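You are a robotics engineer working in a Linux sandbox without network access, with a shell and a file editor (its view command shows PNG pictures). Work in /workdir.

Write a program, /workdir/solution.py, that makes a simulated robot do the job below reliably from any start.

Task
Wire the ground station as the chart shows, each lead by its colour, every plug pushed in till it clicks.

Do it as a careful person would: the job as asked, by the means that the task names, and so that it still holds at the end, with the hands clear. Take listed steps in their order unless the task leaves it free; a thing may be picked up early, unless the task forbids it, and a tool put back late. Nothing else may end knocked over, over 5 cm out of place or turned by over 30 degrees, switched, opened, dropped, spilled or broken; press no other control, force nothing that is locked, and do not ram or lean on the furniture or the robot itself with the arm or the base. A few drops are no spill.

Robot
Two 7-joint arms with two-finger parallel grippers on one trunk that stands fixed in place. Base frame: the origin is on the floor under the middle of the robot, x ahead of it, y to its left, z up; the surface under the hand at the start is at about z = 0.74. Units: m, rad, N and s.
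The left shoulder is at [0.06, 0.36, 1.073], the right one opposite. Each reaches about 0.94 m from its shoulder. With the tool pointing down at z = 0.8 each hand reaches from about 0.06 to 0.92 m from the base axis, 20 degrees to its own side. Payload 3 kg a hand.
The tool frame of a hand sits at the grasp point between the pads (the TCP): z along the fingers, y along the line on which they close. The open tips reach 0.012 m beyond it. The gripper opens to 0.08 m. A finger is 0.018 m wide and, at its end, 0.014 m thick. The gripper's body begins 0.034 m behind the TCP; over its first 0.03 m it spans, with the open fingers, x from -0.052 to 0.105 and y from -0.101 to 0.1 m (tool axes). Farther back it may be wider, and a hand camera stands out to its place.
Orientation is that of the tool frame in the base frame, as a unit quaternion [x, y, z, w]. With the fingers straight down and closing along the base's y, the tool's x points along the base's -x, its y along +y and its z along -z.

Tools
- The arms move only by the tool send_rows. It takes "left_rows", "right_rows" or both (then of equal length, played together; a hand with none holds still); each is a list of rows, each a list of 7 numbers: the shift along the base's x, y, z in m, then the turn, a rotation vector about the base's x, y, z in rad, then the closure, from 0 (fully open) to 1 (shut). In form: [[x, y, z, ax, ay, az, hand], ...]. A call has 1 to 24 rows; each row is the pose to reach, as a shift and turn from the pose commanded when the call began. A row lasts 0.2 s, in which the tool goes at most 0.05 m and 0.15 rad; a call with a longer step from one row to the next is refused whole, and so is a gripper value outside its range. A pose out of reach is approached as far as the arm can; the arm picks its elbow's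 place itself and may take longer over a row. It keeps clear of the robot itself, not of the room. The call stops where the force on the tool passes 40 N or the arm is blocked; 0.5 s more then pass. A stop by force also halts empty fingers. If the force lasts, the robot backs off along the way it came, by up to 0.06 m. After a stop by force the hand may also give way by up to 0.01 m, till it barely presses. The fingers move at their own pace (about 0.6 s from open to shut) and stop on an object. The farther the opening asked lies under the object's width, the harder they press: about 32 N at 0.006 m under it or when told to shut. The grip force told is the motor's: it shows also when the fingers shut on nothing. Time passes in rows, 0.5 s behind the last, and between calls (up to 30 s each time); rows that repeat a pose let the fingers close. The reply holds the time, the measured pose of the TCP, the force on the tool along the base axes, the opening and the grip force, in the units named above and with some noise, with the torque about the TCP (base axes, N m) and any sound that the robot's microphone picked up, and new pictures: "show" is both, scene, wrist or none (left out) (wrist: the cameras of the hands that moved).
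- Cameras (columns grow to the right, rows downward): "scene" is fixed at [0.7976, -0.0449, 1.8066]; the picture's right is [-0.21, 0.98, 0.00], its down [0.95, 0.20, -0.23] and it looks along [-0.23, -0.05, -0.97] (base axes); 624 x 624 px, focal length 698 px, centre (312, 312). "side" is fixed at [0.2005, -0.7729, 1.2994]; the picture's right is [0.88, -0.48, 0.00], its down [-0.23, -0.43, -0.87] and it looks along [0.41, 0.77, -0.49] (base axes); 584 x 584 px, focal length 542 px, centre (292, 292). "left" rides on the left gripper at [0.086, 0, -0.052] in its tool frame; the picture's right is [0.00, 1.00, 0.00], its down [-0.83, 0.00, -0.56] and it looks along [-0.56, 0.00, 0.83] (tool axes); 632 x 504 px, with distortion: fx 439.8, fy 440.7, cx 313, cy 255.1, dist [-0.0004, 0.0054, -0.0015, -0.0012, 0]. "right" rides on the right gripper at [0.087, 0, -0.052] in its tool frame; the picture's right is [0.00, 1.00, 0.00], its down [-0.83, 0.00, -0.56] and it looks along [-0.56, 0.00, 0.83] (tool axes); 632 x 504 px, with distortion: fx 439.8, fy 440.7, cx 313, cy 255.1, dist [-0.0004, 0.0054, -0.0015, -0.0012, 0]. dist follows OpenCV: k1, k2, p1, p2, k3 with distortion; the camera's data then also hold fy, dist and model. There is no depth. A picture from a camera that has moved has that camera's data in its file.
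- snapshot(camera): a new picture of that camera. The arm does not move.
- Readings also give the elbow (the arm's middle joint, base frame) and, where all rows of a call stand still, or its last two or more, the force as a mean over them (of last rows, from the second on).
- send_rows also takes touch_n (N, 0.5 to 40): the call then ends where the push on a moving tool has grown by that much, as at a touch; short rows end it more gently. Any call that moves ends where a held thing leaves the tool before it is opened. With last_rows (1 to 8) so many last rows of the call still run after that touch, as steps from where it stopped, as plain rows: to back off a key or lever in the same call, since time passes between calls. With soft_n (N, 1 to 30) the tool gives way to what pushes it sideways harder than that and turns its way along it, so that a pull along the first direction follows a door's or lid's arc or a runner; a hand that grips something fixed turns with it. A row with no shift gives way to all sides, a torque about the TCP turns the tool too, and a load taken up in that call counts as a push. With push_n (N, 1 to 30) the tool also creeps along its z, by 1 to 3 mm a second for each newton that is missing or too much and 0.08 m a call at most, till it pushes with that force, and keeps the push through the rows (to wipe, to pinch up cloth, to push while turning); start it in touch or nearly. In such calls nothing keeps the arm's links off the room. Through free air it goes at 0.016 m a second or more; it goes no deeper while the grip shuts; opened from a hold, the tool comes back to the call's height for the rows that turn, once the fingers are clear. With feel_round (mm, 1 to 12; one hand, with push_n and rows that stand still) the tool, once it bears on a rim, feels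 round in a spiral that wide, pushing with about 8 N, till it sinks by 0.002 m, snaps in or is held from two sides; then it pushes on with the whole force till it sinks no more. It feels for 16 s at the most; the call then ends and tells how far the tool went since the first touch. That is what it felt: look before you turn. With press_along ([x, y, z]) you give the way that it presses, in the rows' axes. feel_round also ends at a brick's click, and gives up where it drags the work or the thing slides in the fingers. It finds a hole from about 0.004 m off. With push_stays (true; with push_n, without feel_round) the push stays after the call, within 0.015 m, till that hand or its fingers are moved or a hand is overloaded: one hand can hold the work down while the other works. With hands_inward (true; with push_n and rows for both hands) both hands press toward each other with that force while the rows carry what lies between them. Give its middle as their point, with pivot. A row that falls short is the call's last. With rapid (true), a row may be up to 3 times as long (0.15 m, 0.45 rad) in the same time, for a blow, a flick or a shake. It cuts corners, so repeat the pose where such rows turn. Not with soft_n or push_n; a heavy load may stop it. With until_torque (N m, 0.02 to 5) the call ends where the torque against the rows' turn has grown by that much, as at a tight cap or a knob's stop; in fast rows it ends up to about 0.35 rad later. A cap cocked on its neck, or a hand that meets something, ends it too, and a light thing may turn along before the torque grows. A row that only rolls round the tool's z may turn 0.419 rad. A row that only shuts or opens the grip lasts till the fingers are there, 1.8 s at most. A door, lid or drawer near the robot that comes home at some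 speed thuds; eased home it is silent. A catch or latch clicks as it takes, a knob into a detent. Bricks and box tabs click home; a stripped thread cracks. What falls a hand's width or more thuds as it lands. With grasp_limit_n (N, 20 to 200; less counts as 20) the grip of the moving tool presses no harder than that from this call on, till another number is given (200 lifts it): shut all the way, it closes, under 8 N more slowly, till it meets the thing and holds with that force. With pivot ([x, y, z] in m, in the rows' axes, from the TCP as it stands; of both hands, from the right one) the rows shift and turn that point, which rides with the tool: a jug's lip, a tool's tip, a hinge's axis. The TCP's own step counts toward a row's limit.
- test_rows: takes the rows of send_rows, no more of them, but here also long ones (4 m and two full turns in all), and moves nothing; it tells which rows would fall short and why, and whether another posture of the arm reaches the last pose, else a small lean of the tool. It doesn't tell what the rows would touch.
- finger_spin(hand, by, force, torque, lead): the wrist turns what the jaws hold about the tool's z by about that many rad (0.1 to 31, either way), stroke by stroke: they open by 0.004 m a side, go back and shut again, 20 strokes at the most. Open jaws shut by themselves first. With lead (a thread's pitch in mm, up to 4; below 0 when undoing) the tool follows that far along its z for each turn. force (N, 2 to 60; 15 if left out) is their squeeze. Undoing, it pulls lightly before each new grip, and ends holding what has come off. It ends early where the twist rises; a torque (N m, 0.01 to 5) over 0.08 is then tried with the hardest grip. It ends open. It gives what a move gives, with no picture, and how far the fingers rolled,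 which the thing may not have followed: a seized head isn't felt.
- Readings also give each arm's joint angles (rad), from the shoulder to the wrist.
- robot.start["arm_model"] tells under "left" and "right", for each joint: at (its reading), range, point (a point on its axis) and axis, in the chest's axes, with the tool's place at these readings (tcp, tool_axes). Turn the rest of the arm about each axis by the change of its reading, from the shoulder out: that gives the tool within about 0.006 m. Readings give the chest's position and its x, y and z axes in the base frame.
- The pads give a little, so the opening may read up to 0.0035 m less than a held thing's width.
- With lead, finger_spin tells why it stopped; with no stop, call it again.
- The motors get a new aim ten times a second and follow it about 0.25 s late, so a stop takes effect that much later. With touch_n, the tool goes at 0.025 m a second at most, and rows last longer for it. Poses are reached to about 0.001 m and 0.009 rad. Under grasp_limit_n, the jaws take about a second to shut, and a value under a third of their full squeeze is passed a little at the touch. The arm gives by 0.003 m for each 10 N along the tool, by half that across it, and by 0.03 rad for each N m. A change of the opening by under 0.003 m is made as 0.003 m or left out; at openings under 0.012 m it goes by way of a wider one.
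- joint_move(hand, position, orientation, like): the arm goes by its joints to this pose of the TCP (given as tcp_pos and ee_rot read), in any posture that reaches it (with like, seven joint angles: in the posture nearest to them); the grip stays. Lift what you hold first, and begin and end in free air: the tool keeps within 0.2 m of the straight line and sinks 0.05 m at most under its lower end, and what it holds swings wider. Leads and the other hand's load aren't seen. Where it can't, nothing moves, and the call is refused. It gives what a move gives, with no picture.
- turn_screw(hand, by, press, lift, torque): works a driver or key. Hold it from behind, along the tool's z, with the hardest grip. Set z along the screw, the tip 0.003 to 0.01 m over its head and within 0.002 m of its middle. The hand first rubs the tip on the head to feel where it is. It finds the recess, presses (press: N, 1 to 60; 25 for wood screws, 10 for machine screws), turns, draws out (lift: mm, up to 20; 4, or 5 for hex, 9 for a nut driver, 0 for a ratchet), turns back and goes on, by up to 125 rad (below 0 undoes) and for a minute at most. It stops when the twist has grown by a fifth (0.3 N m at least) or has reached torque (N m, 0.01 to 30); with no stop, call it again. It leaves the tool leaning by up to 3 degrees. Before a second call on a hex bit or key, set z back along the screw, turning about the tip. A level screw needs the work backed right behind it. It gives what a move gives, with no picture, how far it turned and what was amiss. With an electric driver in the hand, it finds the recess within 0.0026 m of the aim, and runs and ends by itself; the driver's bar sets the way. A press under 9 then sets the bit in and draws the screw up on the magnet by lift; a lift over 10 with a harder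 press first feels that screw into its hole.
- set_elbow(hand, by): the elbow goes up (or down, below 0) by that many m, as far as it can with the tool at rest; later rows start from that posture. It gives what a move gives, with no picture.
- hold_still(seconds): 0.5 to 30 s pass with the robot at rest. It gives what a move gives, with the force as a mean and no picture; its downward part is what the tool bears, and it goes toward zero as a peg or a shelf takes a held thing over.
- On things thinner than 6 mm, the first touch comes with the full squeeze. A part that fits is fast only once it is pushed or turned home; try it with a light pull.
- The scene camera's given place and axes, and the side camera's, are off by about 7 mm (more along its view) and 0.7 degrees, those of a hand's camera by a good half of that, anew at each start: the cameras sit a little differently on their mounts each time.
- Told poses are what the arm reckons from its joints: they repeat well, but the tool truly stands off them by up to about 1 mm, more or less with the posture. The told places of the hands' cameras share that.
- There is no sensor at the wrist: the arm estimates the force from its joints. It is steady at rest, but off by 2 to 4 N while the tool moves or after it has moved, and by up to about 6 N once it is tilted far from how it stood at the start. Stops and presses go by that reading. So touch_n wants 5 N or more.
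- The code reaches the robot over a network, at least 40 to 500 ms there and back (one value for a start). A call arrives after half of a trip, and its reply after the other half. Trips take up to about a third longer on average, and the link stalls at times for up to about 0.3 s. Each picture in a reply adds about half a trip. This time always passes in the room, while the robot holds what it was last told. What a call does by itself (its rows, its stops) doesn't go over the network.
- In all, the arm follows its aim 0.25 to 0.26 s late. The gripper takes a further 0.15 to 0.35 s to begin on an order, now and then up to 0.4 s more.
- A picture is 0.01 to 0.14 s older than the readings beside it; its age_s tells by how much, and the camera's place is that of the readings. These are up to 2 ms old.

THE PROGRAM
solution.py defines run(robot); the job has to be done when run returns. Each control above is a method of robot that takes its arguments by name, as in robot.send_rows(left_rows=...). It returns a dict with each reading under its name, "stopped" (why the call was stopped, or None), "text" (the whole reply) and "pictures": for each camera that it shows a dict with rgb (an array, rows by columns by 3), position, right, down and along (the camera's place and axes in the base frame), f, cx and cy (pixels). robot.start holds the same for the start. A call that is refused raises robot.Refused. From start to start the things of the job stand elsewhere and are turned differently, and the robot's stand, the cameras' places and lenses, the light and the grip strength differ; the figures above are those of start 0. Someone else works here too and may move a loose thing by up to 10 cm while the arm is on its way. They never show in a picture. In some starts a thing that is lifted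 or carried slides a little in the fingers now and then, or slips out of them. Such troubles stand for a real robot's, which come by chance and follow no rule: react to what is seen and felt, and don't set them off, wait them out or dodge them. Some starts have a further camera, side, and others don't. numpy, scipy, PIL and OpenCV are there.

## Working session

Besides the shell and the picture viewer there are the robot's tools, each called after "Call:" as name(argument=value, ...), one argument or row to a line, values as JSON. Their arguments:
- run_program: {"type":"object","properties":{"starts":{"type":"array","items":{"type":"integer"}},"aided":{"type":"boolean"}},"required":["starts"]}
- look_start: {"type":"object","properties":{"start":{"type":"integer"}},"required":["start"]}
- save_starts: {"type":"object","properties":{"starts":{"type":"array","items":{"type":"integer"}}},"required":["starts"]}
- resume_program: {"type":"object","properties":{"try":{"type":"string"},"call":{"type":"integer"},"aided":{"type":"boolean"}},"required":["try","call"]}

Start 0 reads:
time_s: 0.0
left_tcp_pos: [0.6784, 0.168, 1.1143]
left_ee_rot: [0.0, 1.0, 0.0, 0.0]
left_force: [0.0, 0.0, 0.0]
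left_moment: [0.0, 0.0, 0.0]
left_width: 0.08
left_finger_force: 0.0
left_joint angles: [0.22, 0.286, 0.094, 1.578, -0.028, 1.279, 0.319]
left_elbow: [0.2221, 0.3161, 1.3529]
right_tcp_pos: [0.6014, -0.2703, 1.094]
right_ee_rot: [0.001, 1.0, 0.0, 0.0]
right_force: [0.0, 0.0, 0.0]
right_moment: [0.0, 0.0, 0.0]
right_width: 0.08
right_finger_force: 0.0
right_joint angles: [0.098, -0.014, 0.066, 2.025, 0.0, 1.131, 0.164]
right_elbow: [0.137, -0.3471, 1.39]
chest position: [-0.0001, -0.0, 1.0732]
chest axes: [[1.0, 0.0, 0.0], [0.0, 1.0, 0.0], [0.0, 0.0, 1.0]]
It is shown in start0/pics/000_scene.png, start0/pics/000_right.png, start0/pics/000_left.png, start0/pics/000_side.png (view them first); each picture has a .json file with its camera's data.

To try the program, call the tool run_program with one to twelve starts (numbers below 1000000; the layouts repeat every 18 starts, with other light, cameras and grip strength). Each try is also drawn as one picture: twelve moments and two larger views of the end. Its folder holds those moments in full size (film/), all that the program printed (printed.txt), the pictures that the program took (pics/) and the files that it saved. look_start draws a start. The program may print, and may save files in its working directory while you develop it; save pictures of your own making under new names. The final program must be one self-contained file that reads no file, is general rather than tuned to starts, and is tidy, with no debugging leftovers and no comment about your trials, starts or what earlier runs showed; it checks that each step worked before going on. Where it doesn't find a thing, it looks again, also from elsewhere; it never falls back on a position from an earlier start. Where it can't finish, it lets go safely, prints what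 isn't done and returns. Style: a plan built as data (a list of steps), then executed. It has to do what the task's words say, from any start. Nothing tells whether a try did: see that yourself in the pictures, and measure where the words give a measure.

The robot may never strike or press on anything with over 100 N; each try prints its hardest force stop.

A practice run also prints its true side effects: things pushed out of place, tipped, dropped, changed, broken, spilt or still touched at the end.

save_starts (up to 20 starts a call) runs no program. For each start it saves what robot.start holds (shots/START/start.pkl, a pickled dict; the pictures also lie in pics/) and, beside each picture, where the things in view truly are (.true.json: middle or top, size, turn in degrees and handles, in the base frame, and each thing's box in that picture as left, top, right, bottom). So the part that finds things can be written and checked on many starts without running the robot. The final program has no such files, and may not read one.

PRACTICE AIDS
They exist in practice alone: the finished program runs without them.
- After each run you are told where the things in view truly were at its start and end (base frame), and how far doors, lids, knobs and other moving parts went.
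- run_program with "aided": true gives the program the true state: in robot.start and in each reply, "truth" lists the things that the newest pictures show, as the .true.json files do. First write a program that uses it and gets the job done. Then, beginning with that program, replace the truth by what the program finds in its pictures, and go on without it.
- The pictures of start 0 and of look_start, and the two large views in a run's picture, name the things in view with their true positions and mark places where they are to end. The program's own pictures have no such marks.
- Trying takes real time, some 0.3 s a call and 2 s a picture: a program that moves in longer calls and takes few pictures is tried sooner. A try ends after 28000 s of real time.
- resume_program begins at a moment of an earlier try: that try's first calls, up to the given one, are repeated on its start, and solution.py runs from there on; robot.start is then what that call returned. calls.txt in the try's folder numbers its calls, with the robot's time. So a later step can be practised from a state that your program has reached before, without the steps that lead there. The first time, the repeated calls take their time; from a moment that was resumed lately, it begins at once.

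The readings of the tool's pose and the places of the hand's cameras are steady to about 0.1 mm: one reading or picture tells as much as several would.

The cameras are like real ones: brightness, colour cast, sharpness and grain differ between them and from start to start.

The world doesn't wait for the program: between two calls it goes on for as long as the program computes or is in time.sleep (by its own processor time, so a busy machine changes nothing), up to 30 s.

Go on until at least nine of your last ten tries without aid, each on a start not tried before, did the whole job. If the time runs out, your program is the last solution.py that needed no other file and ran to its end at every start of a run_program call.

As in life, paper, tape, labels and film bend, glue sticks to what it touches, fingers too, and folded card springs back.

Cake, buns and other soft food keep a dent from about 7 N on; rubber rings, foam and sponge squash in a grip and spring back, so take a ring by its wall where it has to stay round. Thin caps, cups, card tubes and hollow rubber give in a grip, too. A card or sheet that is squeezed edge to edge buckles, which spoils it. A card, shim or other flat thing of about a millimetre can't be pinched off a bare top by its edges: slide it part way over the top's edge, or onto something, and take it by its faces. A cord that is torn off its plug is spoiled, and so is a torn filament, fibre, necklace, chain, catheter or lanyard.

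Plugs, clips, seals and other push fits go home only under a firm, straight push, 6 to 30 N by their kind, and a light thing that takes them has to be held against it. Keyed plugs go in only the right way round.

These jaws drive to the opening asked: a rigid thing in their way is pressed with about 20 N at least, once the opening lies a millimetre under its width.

```bash
cd /workdir; ls -laR . | head -50; nproc; free -g; python3 -V; pip list 2>/dev/null | head -50
```

```text
.:
total 16
drwxr-xr-x  4 agent agent 4096 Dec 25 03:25 .
drwxr-xr-x 22 root  root  4096 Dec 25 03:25 ..
drwxr-xr-x  2 agent agent 4096 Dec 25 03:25 pics
drwxr-xr-x  3 agent agent 4096 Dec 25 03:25 start0

./pics:
total 8
drwxr-xr-x 2 agent agent 4096 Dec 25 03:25 .
drwxr-xr-x 4 agent agent 4096 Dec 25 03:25 ..

./start0:
total 12
drwxr-xr-x 3 agent agent 4096 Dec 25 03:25 .
drwxr-xr-x 4 agent agent 4096 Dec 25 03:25 ..
drwxr-xr-x 2 agent agent 4096 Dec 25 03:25 pics

./start0/pics:
total 1744
drwxr-xr-x 2 agent agent   4096 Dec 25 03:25 .
drwxr-xr-x 3 agent agent   4096 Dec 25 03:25 ..
-rw-r--r-- 1 agent agent    274 Jan  1  1970 000_left.json
-rw-r--r-- 1 agent agent 306912 Jan  1  1970 000_left.png
-rw-r--r-- 1 agent agent    274 Jan  1  1970 000_right.json
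-rw-r--r-- 1 agent agent 471892 Jan  1  1970 000_right.png
-rw-r--r-- 1 agent agent    198 Jan  1  1970 000_scene.json
-rw-r--r-- 1 agent agent 509997 Jan  1  1970 000_scene.png
-rw-r--r-- 1 agent agent    199 Jan  1  1970 000_side.json
-rw-r--r-- 1 agent agent 464661 Jan  1  1970 000_side.png
2
               total        used        free      shared  buff/cache   available
Mem:               3           0           3           0           0           3
Swap:              0           0           0
Python 3.13.15
```

View /workdir/start0/pics/000_scene.png

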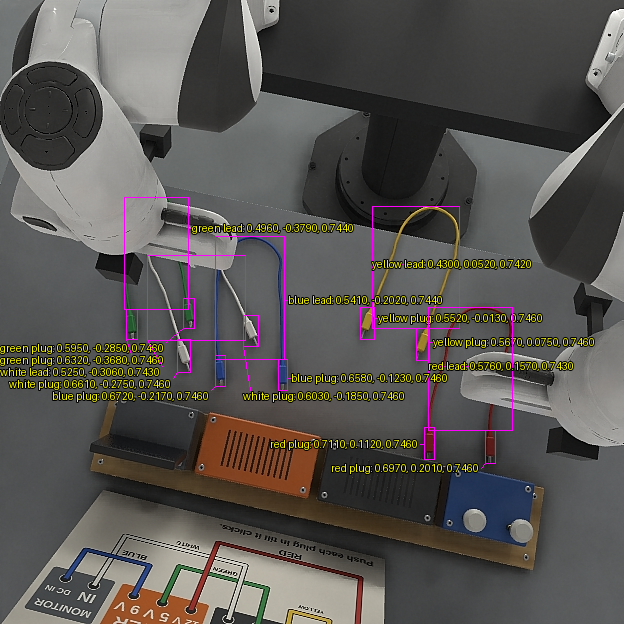

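View /workdir/start0/pics/000_right.png

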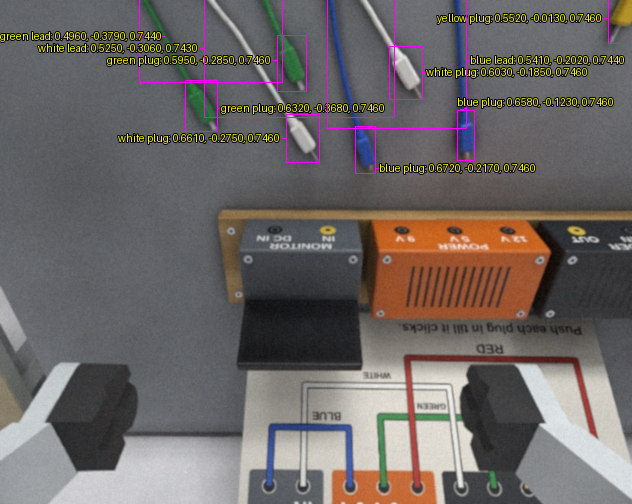

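View /workdir/start0/pics/000_left.png

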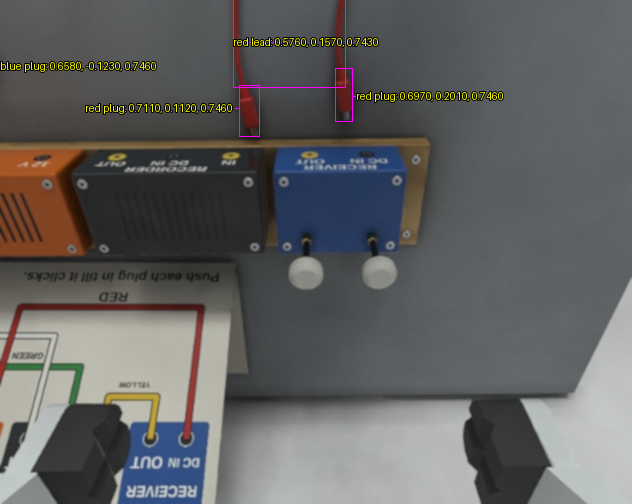

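View /workdir/start0/pics/000_side.png

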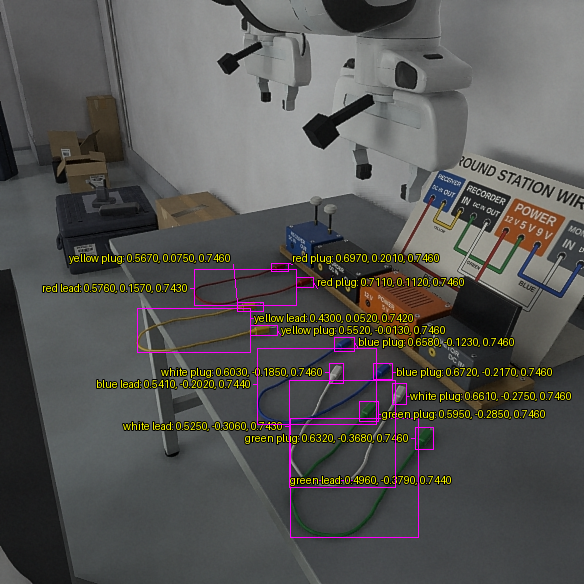

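Call:
save_starts(
  starts=[0,1,2,3,4,5,6,7,8,9,10,11,12,13,14,15,16,17],
)

```text
shots/0: start.pkl, pics/000_scene.true.json, pics/000_right.true.json, pics/000_left.true.json, pics/000_side.true.json
shots/1: start.pkl, pics/000_scene.true.json, pics/000_right.true.json, pics/000_left.true.json, pics/000_side.true.json
shots/2: start.pkl, pics/000_scene.true.json, pics/000_right.true.json, pics/000_left.true.json, pics/000_side.true.json
shots/3: start.pkl, pics/000_scene.true.json, pics/000_right.true.json, pics/000_left.true.json, pics/000_side.true.json
shots/4: start.pkl, pics/000_scene.true.json, pics/000_right.true.json, pics/000_left.true.json, pics/000_side.true.json
shots/5: start.pkl, pics/000_scene.true.json, pics/000_right.true.json, pics/000_left.true.json, pics/000_side.true.json
shots/6: start.pkl, pics/000_scene.true.json, pics/000_right.true.json, pics/000_left.true.json, pics/000_side.true.json
shots/7: start.pkl, pics/000_scene.true.json, pics/000_right.true.json, pics/000_left.true.json, pics/000_side.true.json
shots/8: start.pkl, pics/000_scene.true.json, pics/000_right.true.json, pics/000_left.true.json, pics/000_side.true.json
shots/9: start.pkl, pics/000_scene.true.json, pics/000_right.true.json, pics/000_left.true.json, pics/000_side.true.json
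shots/10: start.pkl, pics/000_scene.true.json, pics/000_right.true.json, pics/000_left.true.json, pics/000_side.true.json
shots/11: start.pkl, pics/000_scene.true.json, pics/000_right.true.json, pics/000_left.true.json, pics/000_side.true.json
shots/12: start.pkl, pics/000_scene.true.json, pics/000_right.true.json, pics/000_left.true.json, pics/000_side.true.json
shots/13: start.pkl, pics/000_scene.true.json, pics/000_right.true.json, pics/000_left.true.json, pics/000_side.true.json
shots/14: start.pkl, pics/000_scene.true.json, pics/000_right.true.json, pics/000_left.true.json, pics/000_side.true.json
shots/15: start.pkl, pics/000_scene.true.json, pics/000_right.true.json, pics/000_left.true.json, pics/000_side.true.json
shots/16: start.pkl, pics/000_scene.true.json, pics/000_right.true.json, pics/000_left.true.json, pics/000_side.true.json
shots/17: start.pkl, pics/000_scene.true.json, pics/000_right.true.json, pics/000_left.true.json, pics/000_side.true.json
```

```bash
cd /workdir; ls -R shots/0; cat shots/0/pics/000_scene.true.json; echo; cat shots/0/pics/000_right.true.json | head -c 3000; python3 -c "
import pickle
s=pickle.load(open('shots/0/start.pkl','rb'))
for k,v in s.items():
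    if k=='pictures':
        for c,p in v.items(): print(c,{a:(b if a!='rgb' else b.shape) for a,b in p.items()})
    else: print(k,v)
"
```

```text
shots/0:
pics
start.pkl

shots/0/pics:
000_left.json
000_left.png
000_left.true.json
000_right.json
000_right.png
000_right.true.json
000_scene.json
000_scene.png
000_scene.true.json
000_side.json
000_side.png
000_side.true.json
{"time_s": 0.0, "things": [{"name": "yellow lead", "centre": [0.43, 0.052, 0.742], "corners": [[0.355, 0.091, 0.739], [0.347, 0.038, 0.739], [0.529, -0.01, 0.746], [0.543, 0.079, 0.746]], "top_z": 0.746, "box": [372, 206, 459, 328]}, {"name": "yellow plug", "centre": [0.567, 0.075, 0.746], "size": [0.012, 0.012, 0.052], "yaw": -99.0, "tilt": 90, "foot_top_z": [0.74, 0.752], "box": [416, 328, 429, 360]}, {"name": "yellow plug", "centre": [0.552, -0.013, 0.746], "size": [0.012, 0.012, 0.052], "yaw": -99.0, "tilt": 90, "foot_top_z": [0.74, 0.752], "box": [360, 307, 374, 339]}, {"name": "green lead", "centre": [0.496, -0.379, 0.744], "corners": [[0.575, -0.294, 0.746], [0.417, -0.374, 0.745], [0.447, -0.441, 0.742], [0.612, -0.376, 0.746]], "top_z": 0.746, "box": [124, 197, 188, 309]}, {"name": "green plug", "centre": [0.595, -0.285, 0.746], "size": [0.012, 0.012, 0.048], "yaw": -66.0, "tilt": 90, "foot_top_z": [0.74, 0.752], "box": [183, 298, 194, 328]}, {"name": "green plug", "centre": [0.632, -0.368, 0.746], "size": [0.012, 0.012, 0.048], "yaw": -66.0, "tilt": 90, "foot_top_z": [0.74, 0.752], "box": [126, 309, 137, 339]}, {"name": "white lead", "centre": [0.525, -0.306, 0.743], "corners": [[0.583, -0.199, 0.746], [0.449, -0.315, 0.742], [0.489, -0.378, 0.742], [0.641, -0.288, 0.746]], "top_z": 0.746, "box": [147, 255, 245, 340]}, {"name": "white plug", "centre": [0.603, -0.185, 0.746], "size": [0.012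, 0.012, 0.052], "yaw": -53.0, "tilt": 90, "foot_top_z": [0.74, 0.752], "box": [243, 315, 258, 346]}, {"name": "white plug", "centre": [0.661, -0.275, 0.746], "size": [0.012, 0.012, 0.052], "yaw": -58.0, "tilt": 90, "foot_top_z": [0.74, 0.752], "box": [177, 339, 190, 372]}, {"name": "red lead", "centre": [0.576, 0.157, 0.743], "corners": [[0.498, 0.199, 0.742], [0.498, 0.136, 0.742], [0.69, 0.109, 0.746], [0.676, 0.198, 0.746]], "top_z": 0.746, "box": [428, 307, 512, 430]}, {"name": "red plug", "centre": [0.697, 0.201, 0.746], "size": [0.012, 0.012, 0.048], "yaw": -81.0, "tilt": 90, "foot_top_z": [0.74, 0.752], "box": [485, 430, 495, 463]}, {"name": "red plug", "centre": [0.711, 0.112, 0.746], "size": [0.012, 0.012, 0.048], "yaw": -81.0, "tilt": 90, "foot_top_z": [0.74, 0.752], "box": [424, 427, 434, 459]}, {"name": "blue lead", "centre": [0.541, -0.202, 0.744], "corners": [[0.637, -0.128, 0.746], [0.46, -0.186, 0.742], [0.473, -0.246, 0.745], [0.652, -0.224, 0.746]], "top_z": 0.746, "box": [215, 236, 284, 359]}, {"name": "blue plug", "centre": [0.658, -0.123, 0.746], "size": [0.012, 0.012, 0.048], "yaw": -76.0, "tilt": 90, "foot_top_z": [0.74, 0.752], "box": [278, 359, 287, 390]}, {"name": "blue plug", "centre": [0.672, -0.217, 0.746], "size": [0.012, 0.012, 0.048], "yaw": -69.0, "tilt": 90, "foot_top_z": [0.74, 0.752], "box": [215, 355, 225, 386]}]}
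{"time_s": 0.0, "things": [{"name": "yellow lead", "centre": [0.43, 0.052, 0.742], "corners": [[0.355, 0.091, 0.739], [0.347, 0.038, 0.739], [0.529, -0.01, 0.746], [0.543, 0.079, 0.746]], "top_z": 0.746}, {"name": "yellow plug", "centre": [0.567, 0.075, 0.746], "size": [0.012, 0.012, 0.052], "yaw": -99.0, "tilt": 90, "foot_top_z": [0.74, 0.752]}, {"name": "yellow plug", "centre": [0.552, -0.013, 0.746], "size": [0.012, 0.012, 0.052], "yaw": -99.0, "tilt": 90, "foot_top_z": [0.74, 0.752], "box": [608, -5, 637, 43]}, {"name": "green lead", "centre": [0.496, -0.379, 0.744], "corners": [[0.575, -0.294, 0.746], [0.417, -0.374, 0.745], [0.447, -0.441, 0.742], [0.612, -0.376, 0.746]], "top_z": 0.746, "box": [139, -4, 282, 82]}, {"name": "green plug", "centre": [0.595, -0.285, 0.746], "size": [0.012, 0.012, 0.048], "yaw": -66.0, "tilt": 90, "foot_top_z": [0.74, 0.752], "box": [277, 35, 306, 91]}, {"name": "green plug", "centre": [0.632, -0.368, 0.746], "size": [0.012, 0.012, 0.048], "yaw": -66.0, "tilt": 90, "foot_top_z": [0.74, 0.752], "box": [185, 80, 217, 131]}, {"name": "white lead", "centre": [0.525, -0.306, 0.743], "corners": [[0.583, -0.199, 0.746], [0.449, -0.315, 0.742], [0.489, -0.378, 0.742], [0.641, -0.288, 0.746]], "top_z": 0.746, "box": [204, -4, 394, 117]}, {"name": "white plug", "centre": [0.603, -0.185, 0.746], "size": [0.012, 0.012, 0.052], "yaw": -53.0, "tilt": 90, "foot_top_z": [0.74, 0.752], "box": [389, 46, 422, 99]}, {"name": "white plug", "centre": [0.661, -0.275, 0.746], "size": [0.012, 0.012, 0.052], "yaw": -58.0, "tilt": 90, "foot_top_z": [0.74, 0.752], "box": [286, 114, 319, 162]}, {"name": "red lead", "centre": [0.576, 0.157, 0.743], "corners": [[0.498, 0.199, 0.742], [0.498, 0.136, 0.742], [0.69, 0.109, 0.746], [0.676, 0.198, 0.746]], "top_z": 0.746},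 {"name": "red plug", "centre": [0.697, 0.201, 0.746], "size": [0.012, 0.012, 0.048], "yaw": -81.0, "tilt": 90, "foot_top_z": [0.74, 0.752]}, {"name": "red plug", "centre": [0.711, 0.112, 0.746], "size": [0.012, 0.012, 0.048], "yaw": -81.0, "tilt": 90, "foot_top_z": [0.74, 0.752]}, {"name": "blue lead", "centre": [0.541, -0.202, 0.744], "corners": [[0.637, -0.128, 0.746], [0.46, -0.186, 0.742], [0.473, -0.246, 0.745], [0.652, -0.224, 0.746]], "top_z": 0.746, "box": [327, -4, 466, 128]}, {"name": "blue plug", "centre": [0.658, -0.123, 0.746], "size": [0.012, 0.012, 0.048], "yaw": -76.0, "tilt": 90, "foot_top_z": [0.74, 0.752], "box": [457, 110, 474, 160]}, {"name": "blue plug", "centre": [0.672, -0.217, 0.746], "size": [0.012, 0.012, 0.048], "yaw": -69.0, "tilt": 90, "foot_top_z": [0.74, 0.752], "box": [355, 126, 375, 173]}]}stopped None
text time_s: 0.0
left_tcp_pos: [0.6784, 0.168, 1.1143]
left_ee_rot: [0.0, 1.0, 0.0, 0.0]
left_force: [0.0, 0.0, 0.0]
left_moment: [0.0, 0.0, 0.0]
left_width: 0.08
left_finger_force: 0.0
left_joint angles: [0.22, 0.286, 0.094, 1.578, -0.028, 1.279, 0.319]
left_elbow: [0.2221, 0.3161, 1.3529]
right_tcp_pos: [0.6014, -0.2703, 1.094]
right_ee_rot: [0.001, 1.0, 0.0, 0.0]
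right_force: [0.0, 0.0, 0.0]
right_moment: [0.0, 0.0, 0.0]
right_width: 0.08
right_finger_force: 0.0
right_joint angles: [0.098, -0.014, 0.066, 2.025, 0.0, 1.131, 0.164]
right_elbow: [0.137, -0.3471, 1.39]
chest position: [-0.0001, -0.0, 1.0732]
chest axes: [[1.0, 0.0, 0.0], [0.0, 1.0, 0.0], [0.0, 0.0, 1.0]]
time_s 0.0
left_tcp_pos [0.6784, 0.168, 1.1143]
left_ee_rot [0.0, 1.0, 0.0, 0.0]
left_force [0.0, 0.0, 0.0]
left_moment [0.0, 0.0, 0.0]
left_width 0.08
left_finger_force 0.0
left_joint angles [0.22, 0.286, 0.094, 1.578, -0.028, 1.279, 0.319]
left_elbow [0.2221, 0.3161, 1.3529]
right_tcp_pos [0.6014, -0.2703, 1.094]
right_ee_rot [0.001, 1.0, 0.0, 0.0]
right_force [0.0, 0.0, 0.0]
right_moment [0.0, 0.0, 0.0]
right_width 0.08
right_finger_force 0.0
right_joint angles [0.098, -0.014, 0.066, 2.025, 0.0, 1.131, 0.164]
right_elbow [0.137, -0.3471, 1.39]
chest position [-0.0001, -0.0, 1.0732]
chest axes [[1.0, 0.0, 0.0], [0.0, 1.0, 0.0], [0.0, 0.0, 1.0]]
scene {'position': array([ 0.7976, -0.0449,  1.8066]), 'right': array([-0.2073,  0.9783,  0.    ]), 'down': array([ 0.9512,  0.2015, -0.2335]), 'along': array([-0.2285, -0.0484, -0.9723]), 'f': 697.6, 'cx': 312.0, 'cy': 312.0, 'age_s': 0.07, 'rgb': (624, 624, 3)}
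right {'position': array([ 0.5138, -0.2694,  1.1462]), 'right': array([0.0016, 1.    , 0.    ]), 'down': array([ 0.8272, -0.0014,  0.5619]), 'along': array([ 0.5619, -0.0009, -0.8272]), 'f': 439.8, 'cx': 313.0, 'cy': 255.1, 'fy': 440.7, 'dist': array([-0.0004,  0.0054, -0.0015, -0.0012,  0.    ]), 'model': 'radial', 'age_s': 0.051, 'rgb': (504, 632, 3)}
left {'position': array([0.5917, 0.1677, 1.1664]), 'right': array([3.e-04, 1.e+00, 2.e-04]), 'down': array([ 8.267e-01, -3.000e-04,  5.625e-01]), 'along': array([ 5.625e-01,  1.000e-04, -8.267e-01]), 'f': 439.8, 'cx': 313.0, 'cy': 255.1, 'fy': 440.7, 'dist': array([-0.0004,  0.0054, -0.0015, -0.0012,  0.    ]), 'model': 'radial', 'age_s': 0.03, 'rgb': (504, 632, 3)}
side {'position': array([ 0.2005, -0.7729,  1.2994]), 'right': array([ 0.8792, -0.4765,  0.    ]), 'down': array([-0.2342, -0.4322, -0.8709]), 'along': array([ 0.4149,  0.7657, -0.4915]), 'f': 541.7, 'cx': 292.0, 'cy': 292.0, 'age_s': 0.107, 'rgb': (584, 584, 3)}
arm_model {'left': {'at': [0.22009, 0.28641, 0.09407, 1.5776, -0.02775, 1.2788, 0.31887], 'range': [[-2.86234, 2.86234], [-1.72788, 1.72788], [-2.86234, 2.86234], [0.10472, 3.03687], [-2.86234, 2.86234], [-0.57596, 3.12414], [-3.64774, 2.07694]], 'point': [[0.06, 0.36, 0.0], [0.06, 0.36, 0.0], [0.1471, 0.3405, 0.3031], [0.2223, 0.3157, 0.2799], [0.5948, 0.1953, 0.2483], [0.5948, 0.1953, 0.2483], [0.6784, 0.1678, 0.1413]], 'axis': [[0.0, 0.0, -1.0], [0.2184, 0.9759, 0.0], [-0.2757, 0.0617, -0.9593], [0.3054, 0.9519, -0.0265], [-0.9095, 0.2998, 0.2879], [0.3131, 0.9497, -0.0001], [0.0, 0.0001, 1.0]], 'slides': [False, False, False, False, False, False, False], 'tcp': [0.6784, 0.1678, 0.0413], 'tool_axes': [[-1.0, -0.0005, 0.0], [-0.0005, 1.0, -0.0001], [0.0, -0.0001, -1.0]]}, 'right': {'at': [0.09739, -0.01344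, 0.06685, 2.02441, 0.0007, 1.13132, 0.16493], 'range': [[-2.86234, 2.86234], [-1.72788, 1.72788], [-2.86234, 2.86234], [0.10472, 3.03687], [-2.86234, 2.86234], [-0.57596, 3.12414], [-3.64774, 2.07694]], 'point': [[0.06, -0.36, 0.0], [0.06, -0.36, 0.0], [0.0558, -0.3604, 0.316], [0.1372, -0.3469, 0.3171], [0.5146, -0.2845, 0.2281], [0.5146, -0.2845, 0.2281], [0.6013, -0.2701, 0.121]], 'axis': [[0.0, 0.0, 1.0], [-0.0972, 0.9953, 0.0], [-0.0134, -0.0013, 0.9999], [-0.1635, 0.9865, -0.0009], [0.8926, 0.1475, -0.4261], [-0.1632, 0.9866, -0.0002], [-0.0006, -0.0003, -1.0]], 'slides': [False, False, False, False, False, False, False], 'tcp': [0.6013, -0.2702, 0.021], 'tool_axes': [[-1.0, 0.001, 0.0006], [0.001, 1.0, -0.0003], [-0.0006, -0.0003, -1.0]]}}
```

```bash
cd /workdir; mkdir -p v; cat > mont.py <<'E'
import pickle,numpy as np,cv2,sys
def mont(ims,nc,name):
    h=max(i.shape[0] for i in ims); w=max(i.shape[1] for i in ims)
    nr=(len(ims)+nc-1)//nc
    M=np.zeros((nr*h,nc*w,3),np.uint8)
    for k,i in enumerate(ims):
        M[k//nc*h:k//nc*h+i.shape[0],k%nc*w:k%nc*w+i.shape[1]]=i
    cv2.imwrite(name,M[...,::-1])
if __name__=='__main__':
    for g in range(3):
        ims=[]
        for s in range(g*6,g*6+6):
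            S=pickle.load(open(f'shots/{s}/start.pkl','rb'))
            im=S['pictures']['scene']['rgb'].copy()
            cv2.putText(im,str(s),(5,25),0,1,(255,255,0),2)
            ims.append(im)
            print(s,list(S['pictures']),S['left_tcp_pos'],S['right_tcp_pos'],S['chest position'] if 'chest position' in S else '', S['pictures']['scene']['position'],S['pictures']['left']['f'],S['pictures']['left']['rgb'].shape)
        mont(ims,3,f'v/scene{g}.png')
E
python3 mont.py
```

```text
0 ['scene', 'right', 'left', 'side'] [0.6784, 0.168, 1.1143] [0.6014, -0.2703, 1.094] [-0.0001, -0.0, 1.0732] [ 0.7976 -0.0449  1.8066] 439.8 (504, 632, 3)
1 ['scene', 'right', 'left', 'side'] [0.5689, 0.3689, 1.0191] [0.6078, -0.1219, 1.0719] [-0.0001, 0.0001, 1.073] [0.1723 0.0115 1.7822] 439.8 (504, 632, 3)
2 ['scene', 'right', 'left', 'side'] [0.5457, 0.1631, 1.1189] [0.5395, -0.2094, 1.0762] [0.0, -0.0, 1.0732] [ 0.185  -0.0414  1.81  ] 439.8 (504, 632, 3)
3 ['scene', 'right', 'left', 'side'] [0.5267, 0.2331, 1.0999] [0.5419, -0.2672, 1.0405] [0.0, -0.0, 1.073] [ 0.4226 -0.1667  1.8085] 439.8 (504, 632, 3)
4 ['scene', 'right', 'left', 'side'] [0.4458, 0.3151, 1.1155] [0.406, -0.0603, 1.0703] [-0.0, 0.0001, 1.0731] [0.7203 0.4169 2.1699] 439.8 (504, 632, 3)
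5 ['scene', 'right', 'left', 'side'] [0.5835, 0.1959, 1.0907] [0.5658, -0.2278, 1.0643] [0.0, 0.0, 1.073] [0.7805 0.2952 1.7697] 439.8 (504, 632, 3)
6 ['scene', 'right', 'left', 'side'] [0.6399, 0.1602, 1.0669] [0.5477, -0.2801, 1.0473] [0.0001, 0.0001, 1.0729] [ 0.5499 -0.1957  1.8729] 439.8 (504, 632, 3)
7 ['scene', 'right', 'left', 'side'] [0.5094, 0.2874, 1.104] [0.6045, -0.2579, 1.0532] [0.0, 0.0001, 1.0731] [ 0.3087 -0.0188  1.8117] 439.8 (504, 632, 3)
8 ['scene', 'right', 'left', 'side'] [0.5323, 0.1303, 1.062] [0.5021, -0.24, 1.1194] [0.0001, -0.0001, 1.0731] [ 0.824  -0.1176  1.7976] 439.8 (504, 632, 3)
9 ['scene', 'right', 'left', 'side'] [0.5658, 0.3731, 1.0532] [0.6556, -0.2347, 1.0687] [0.0, 0.0, 1.0729] [ 0.157  -0.0172  1.7774] 439.8 (504, 632, 3)
10 ['scene', 'right', 'left', 'side'] [0.4082, 0.047, 1.1043] [0.3923, -0.3413, 1.0348] [-0.0001, -0.0, 1.0731] [0.5562 0.1734 1.8107] 439.8 (504, 632, 3)
11 ['scene', 'right', 'left', 'side'] [0.6496, 0.2132, 1.0351] [0.4913, -0.2561, 1.064] [-0.0001, -0.0001, 1.0729] [0.2764 0.0303 1.8452] 439.8 (504, 632, 3)
12 ['scene', 'right', 'left', 'side'] [0.5381, 0.2658, 1.1045] [0.5196, -0.2567, 1.079] [0.0001, -0.0, 1.073] [0.561  0.0086 1.843 ] 439.8 (504, 632, 3)
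13 ['scene', 'right', 'left', 'side'] [0.6402, 0.2427, 1.0944] [0.5749, -0.328, 1.0183] [0.0, 0.0001, 1.073] [0.2052 0.0035 1.769 ] 439.8 (504, 632, 3)
14 ['scene', 'right', 'left', 'side'] [0.604, 0.1781, 1.0542] [0.5069, -0.2933, 1.1173] [0.0002, -0.0001, 1.0731] [ 0.721  -0.1339  2.188 ] 439.8 (504, 632, 3)
15 ['scene', 'right', 'left', 'side'] [0.4913, 0.1813, 1.0878] [0.5156, -0.2339, 1.0286] [0.0001, -0.0001, 1.073] [0.709  0.2847 1.8126] 439.8 (504, 632, 3)
16 ['scene', 'right', 'left', 'side'] [0.5292, 0.2229, 1.0216] [0.5736, -0.196, 1.1058] [0.0, -0.0001, 1.0728] [0.6225 0.0619 1.847 ] 439.8 (504, 632, 3)
17 ['scene', 'right', 'left', 'side'] [0.4063, 0.0543, 1.1094] [0.4993, -0.3586, 1.0839] [0.0, 0.0, 1.0729] [ 0.0464 -0.2545  1.7582] 439.8 (504, 632, 3)
```

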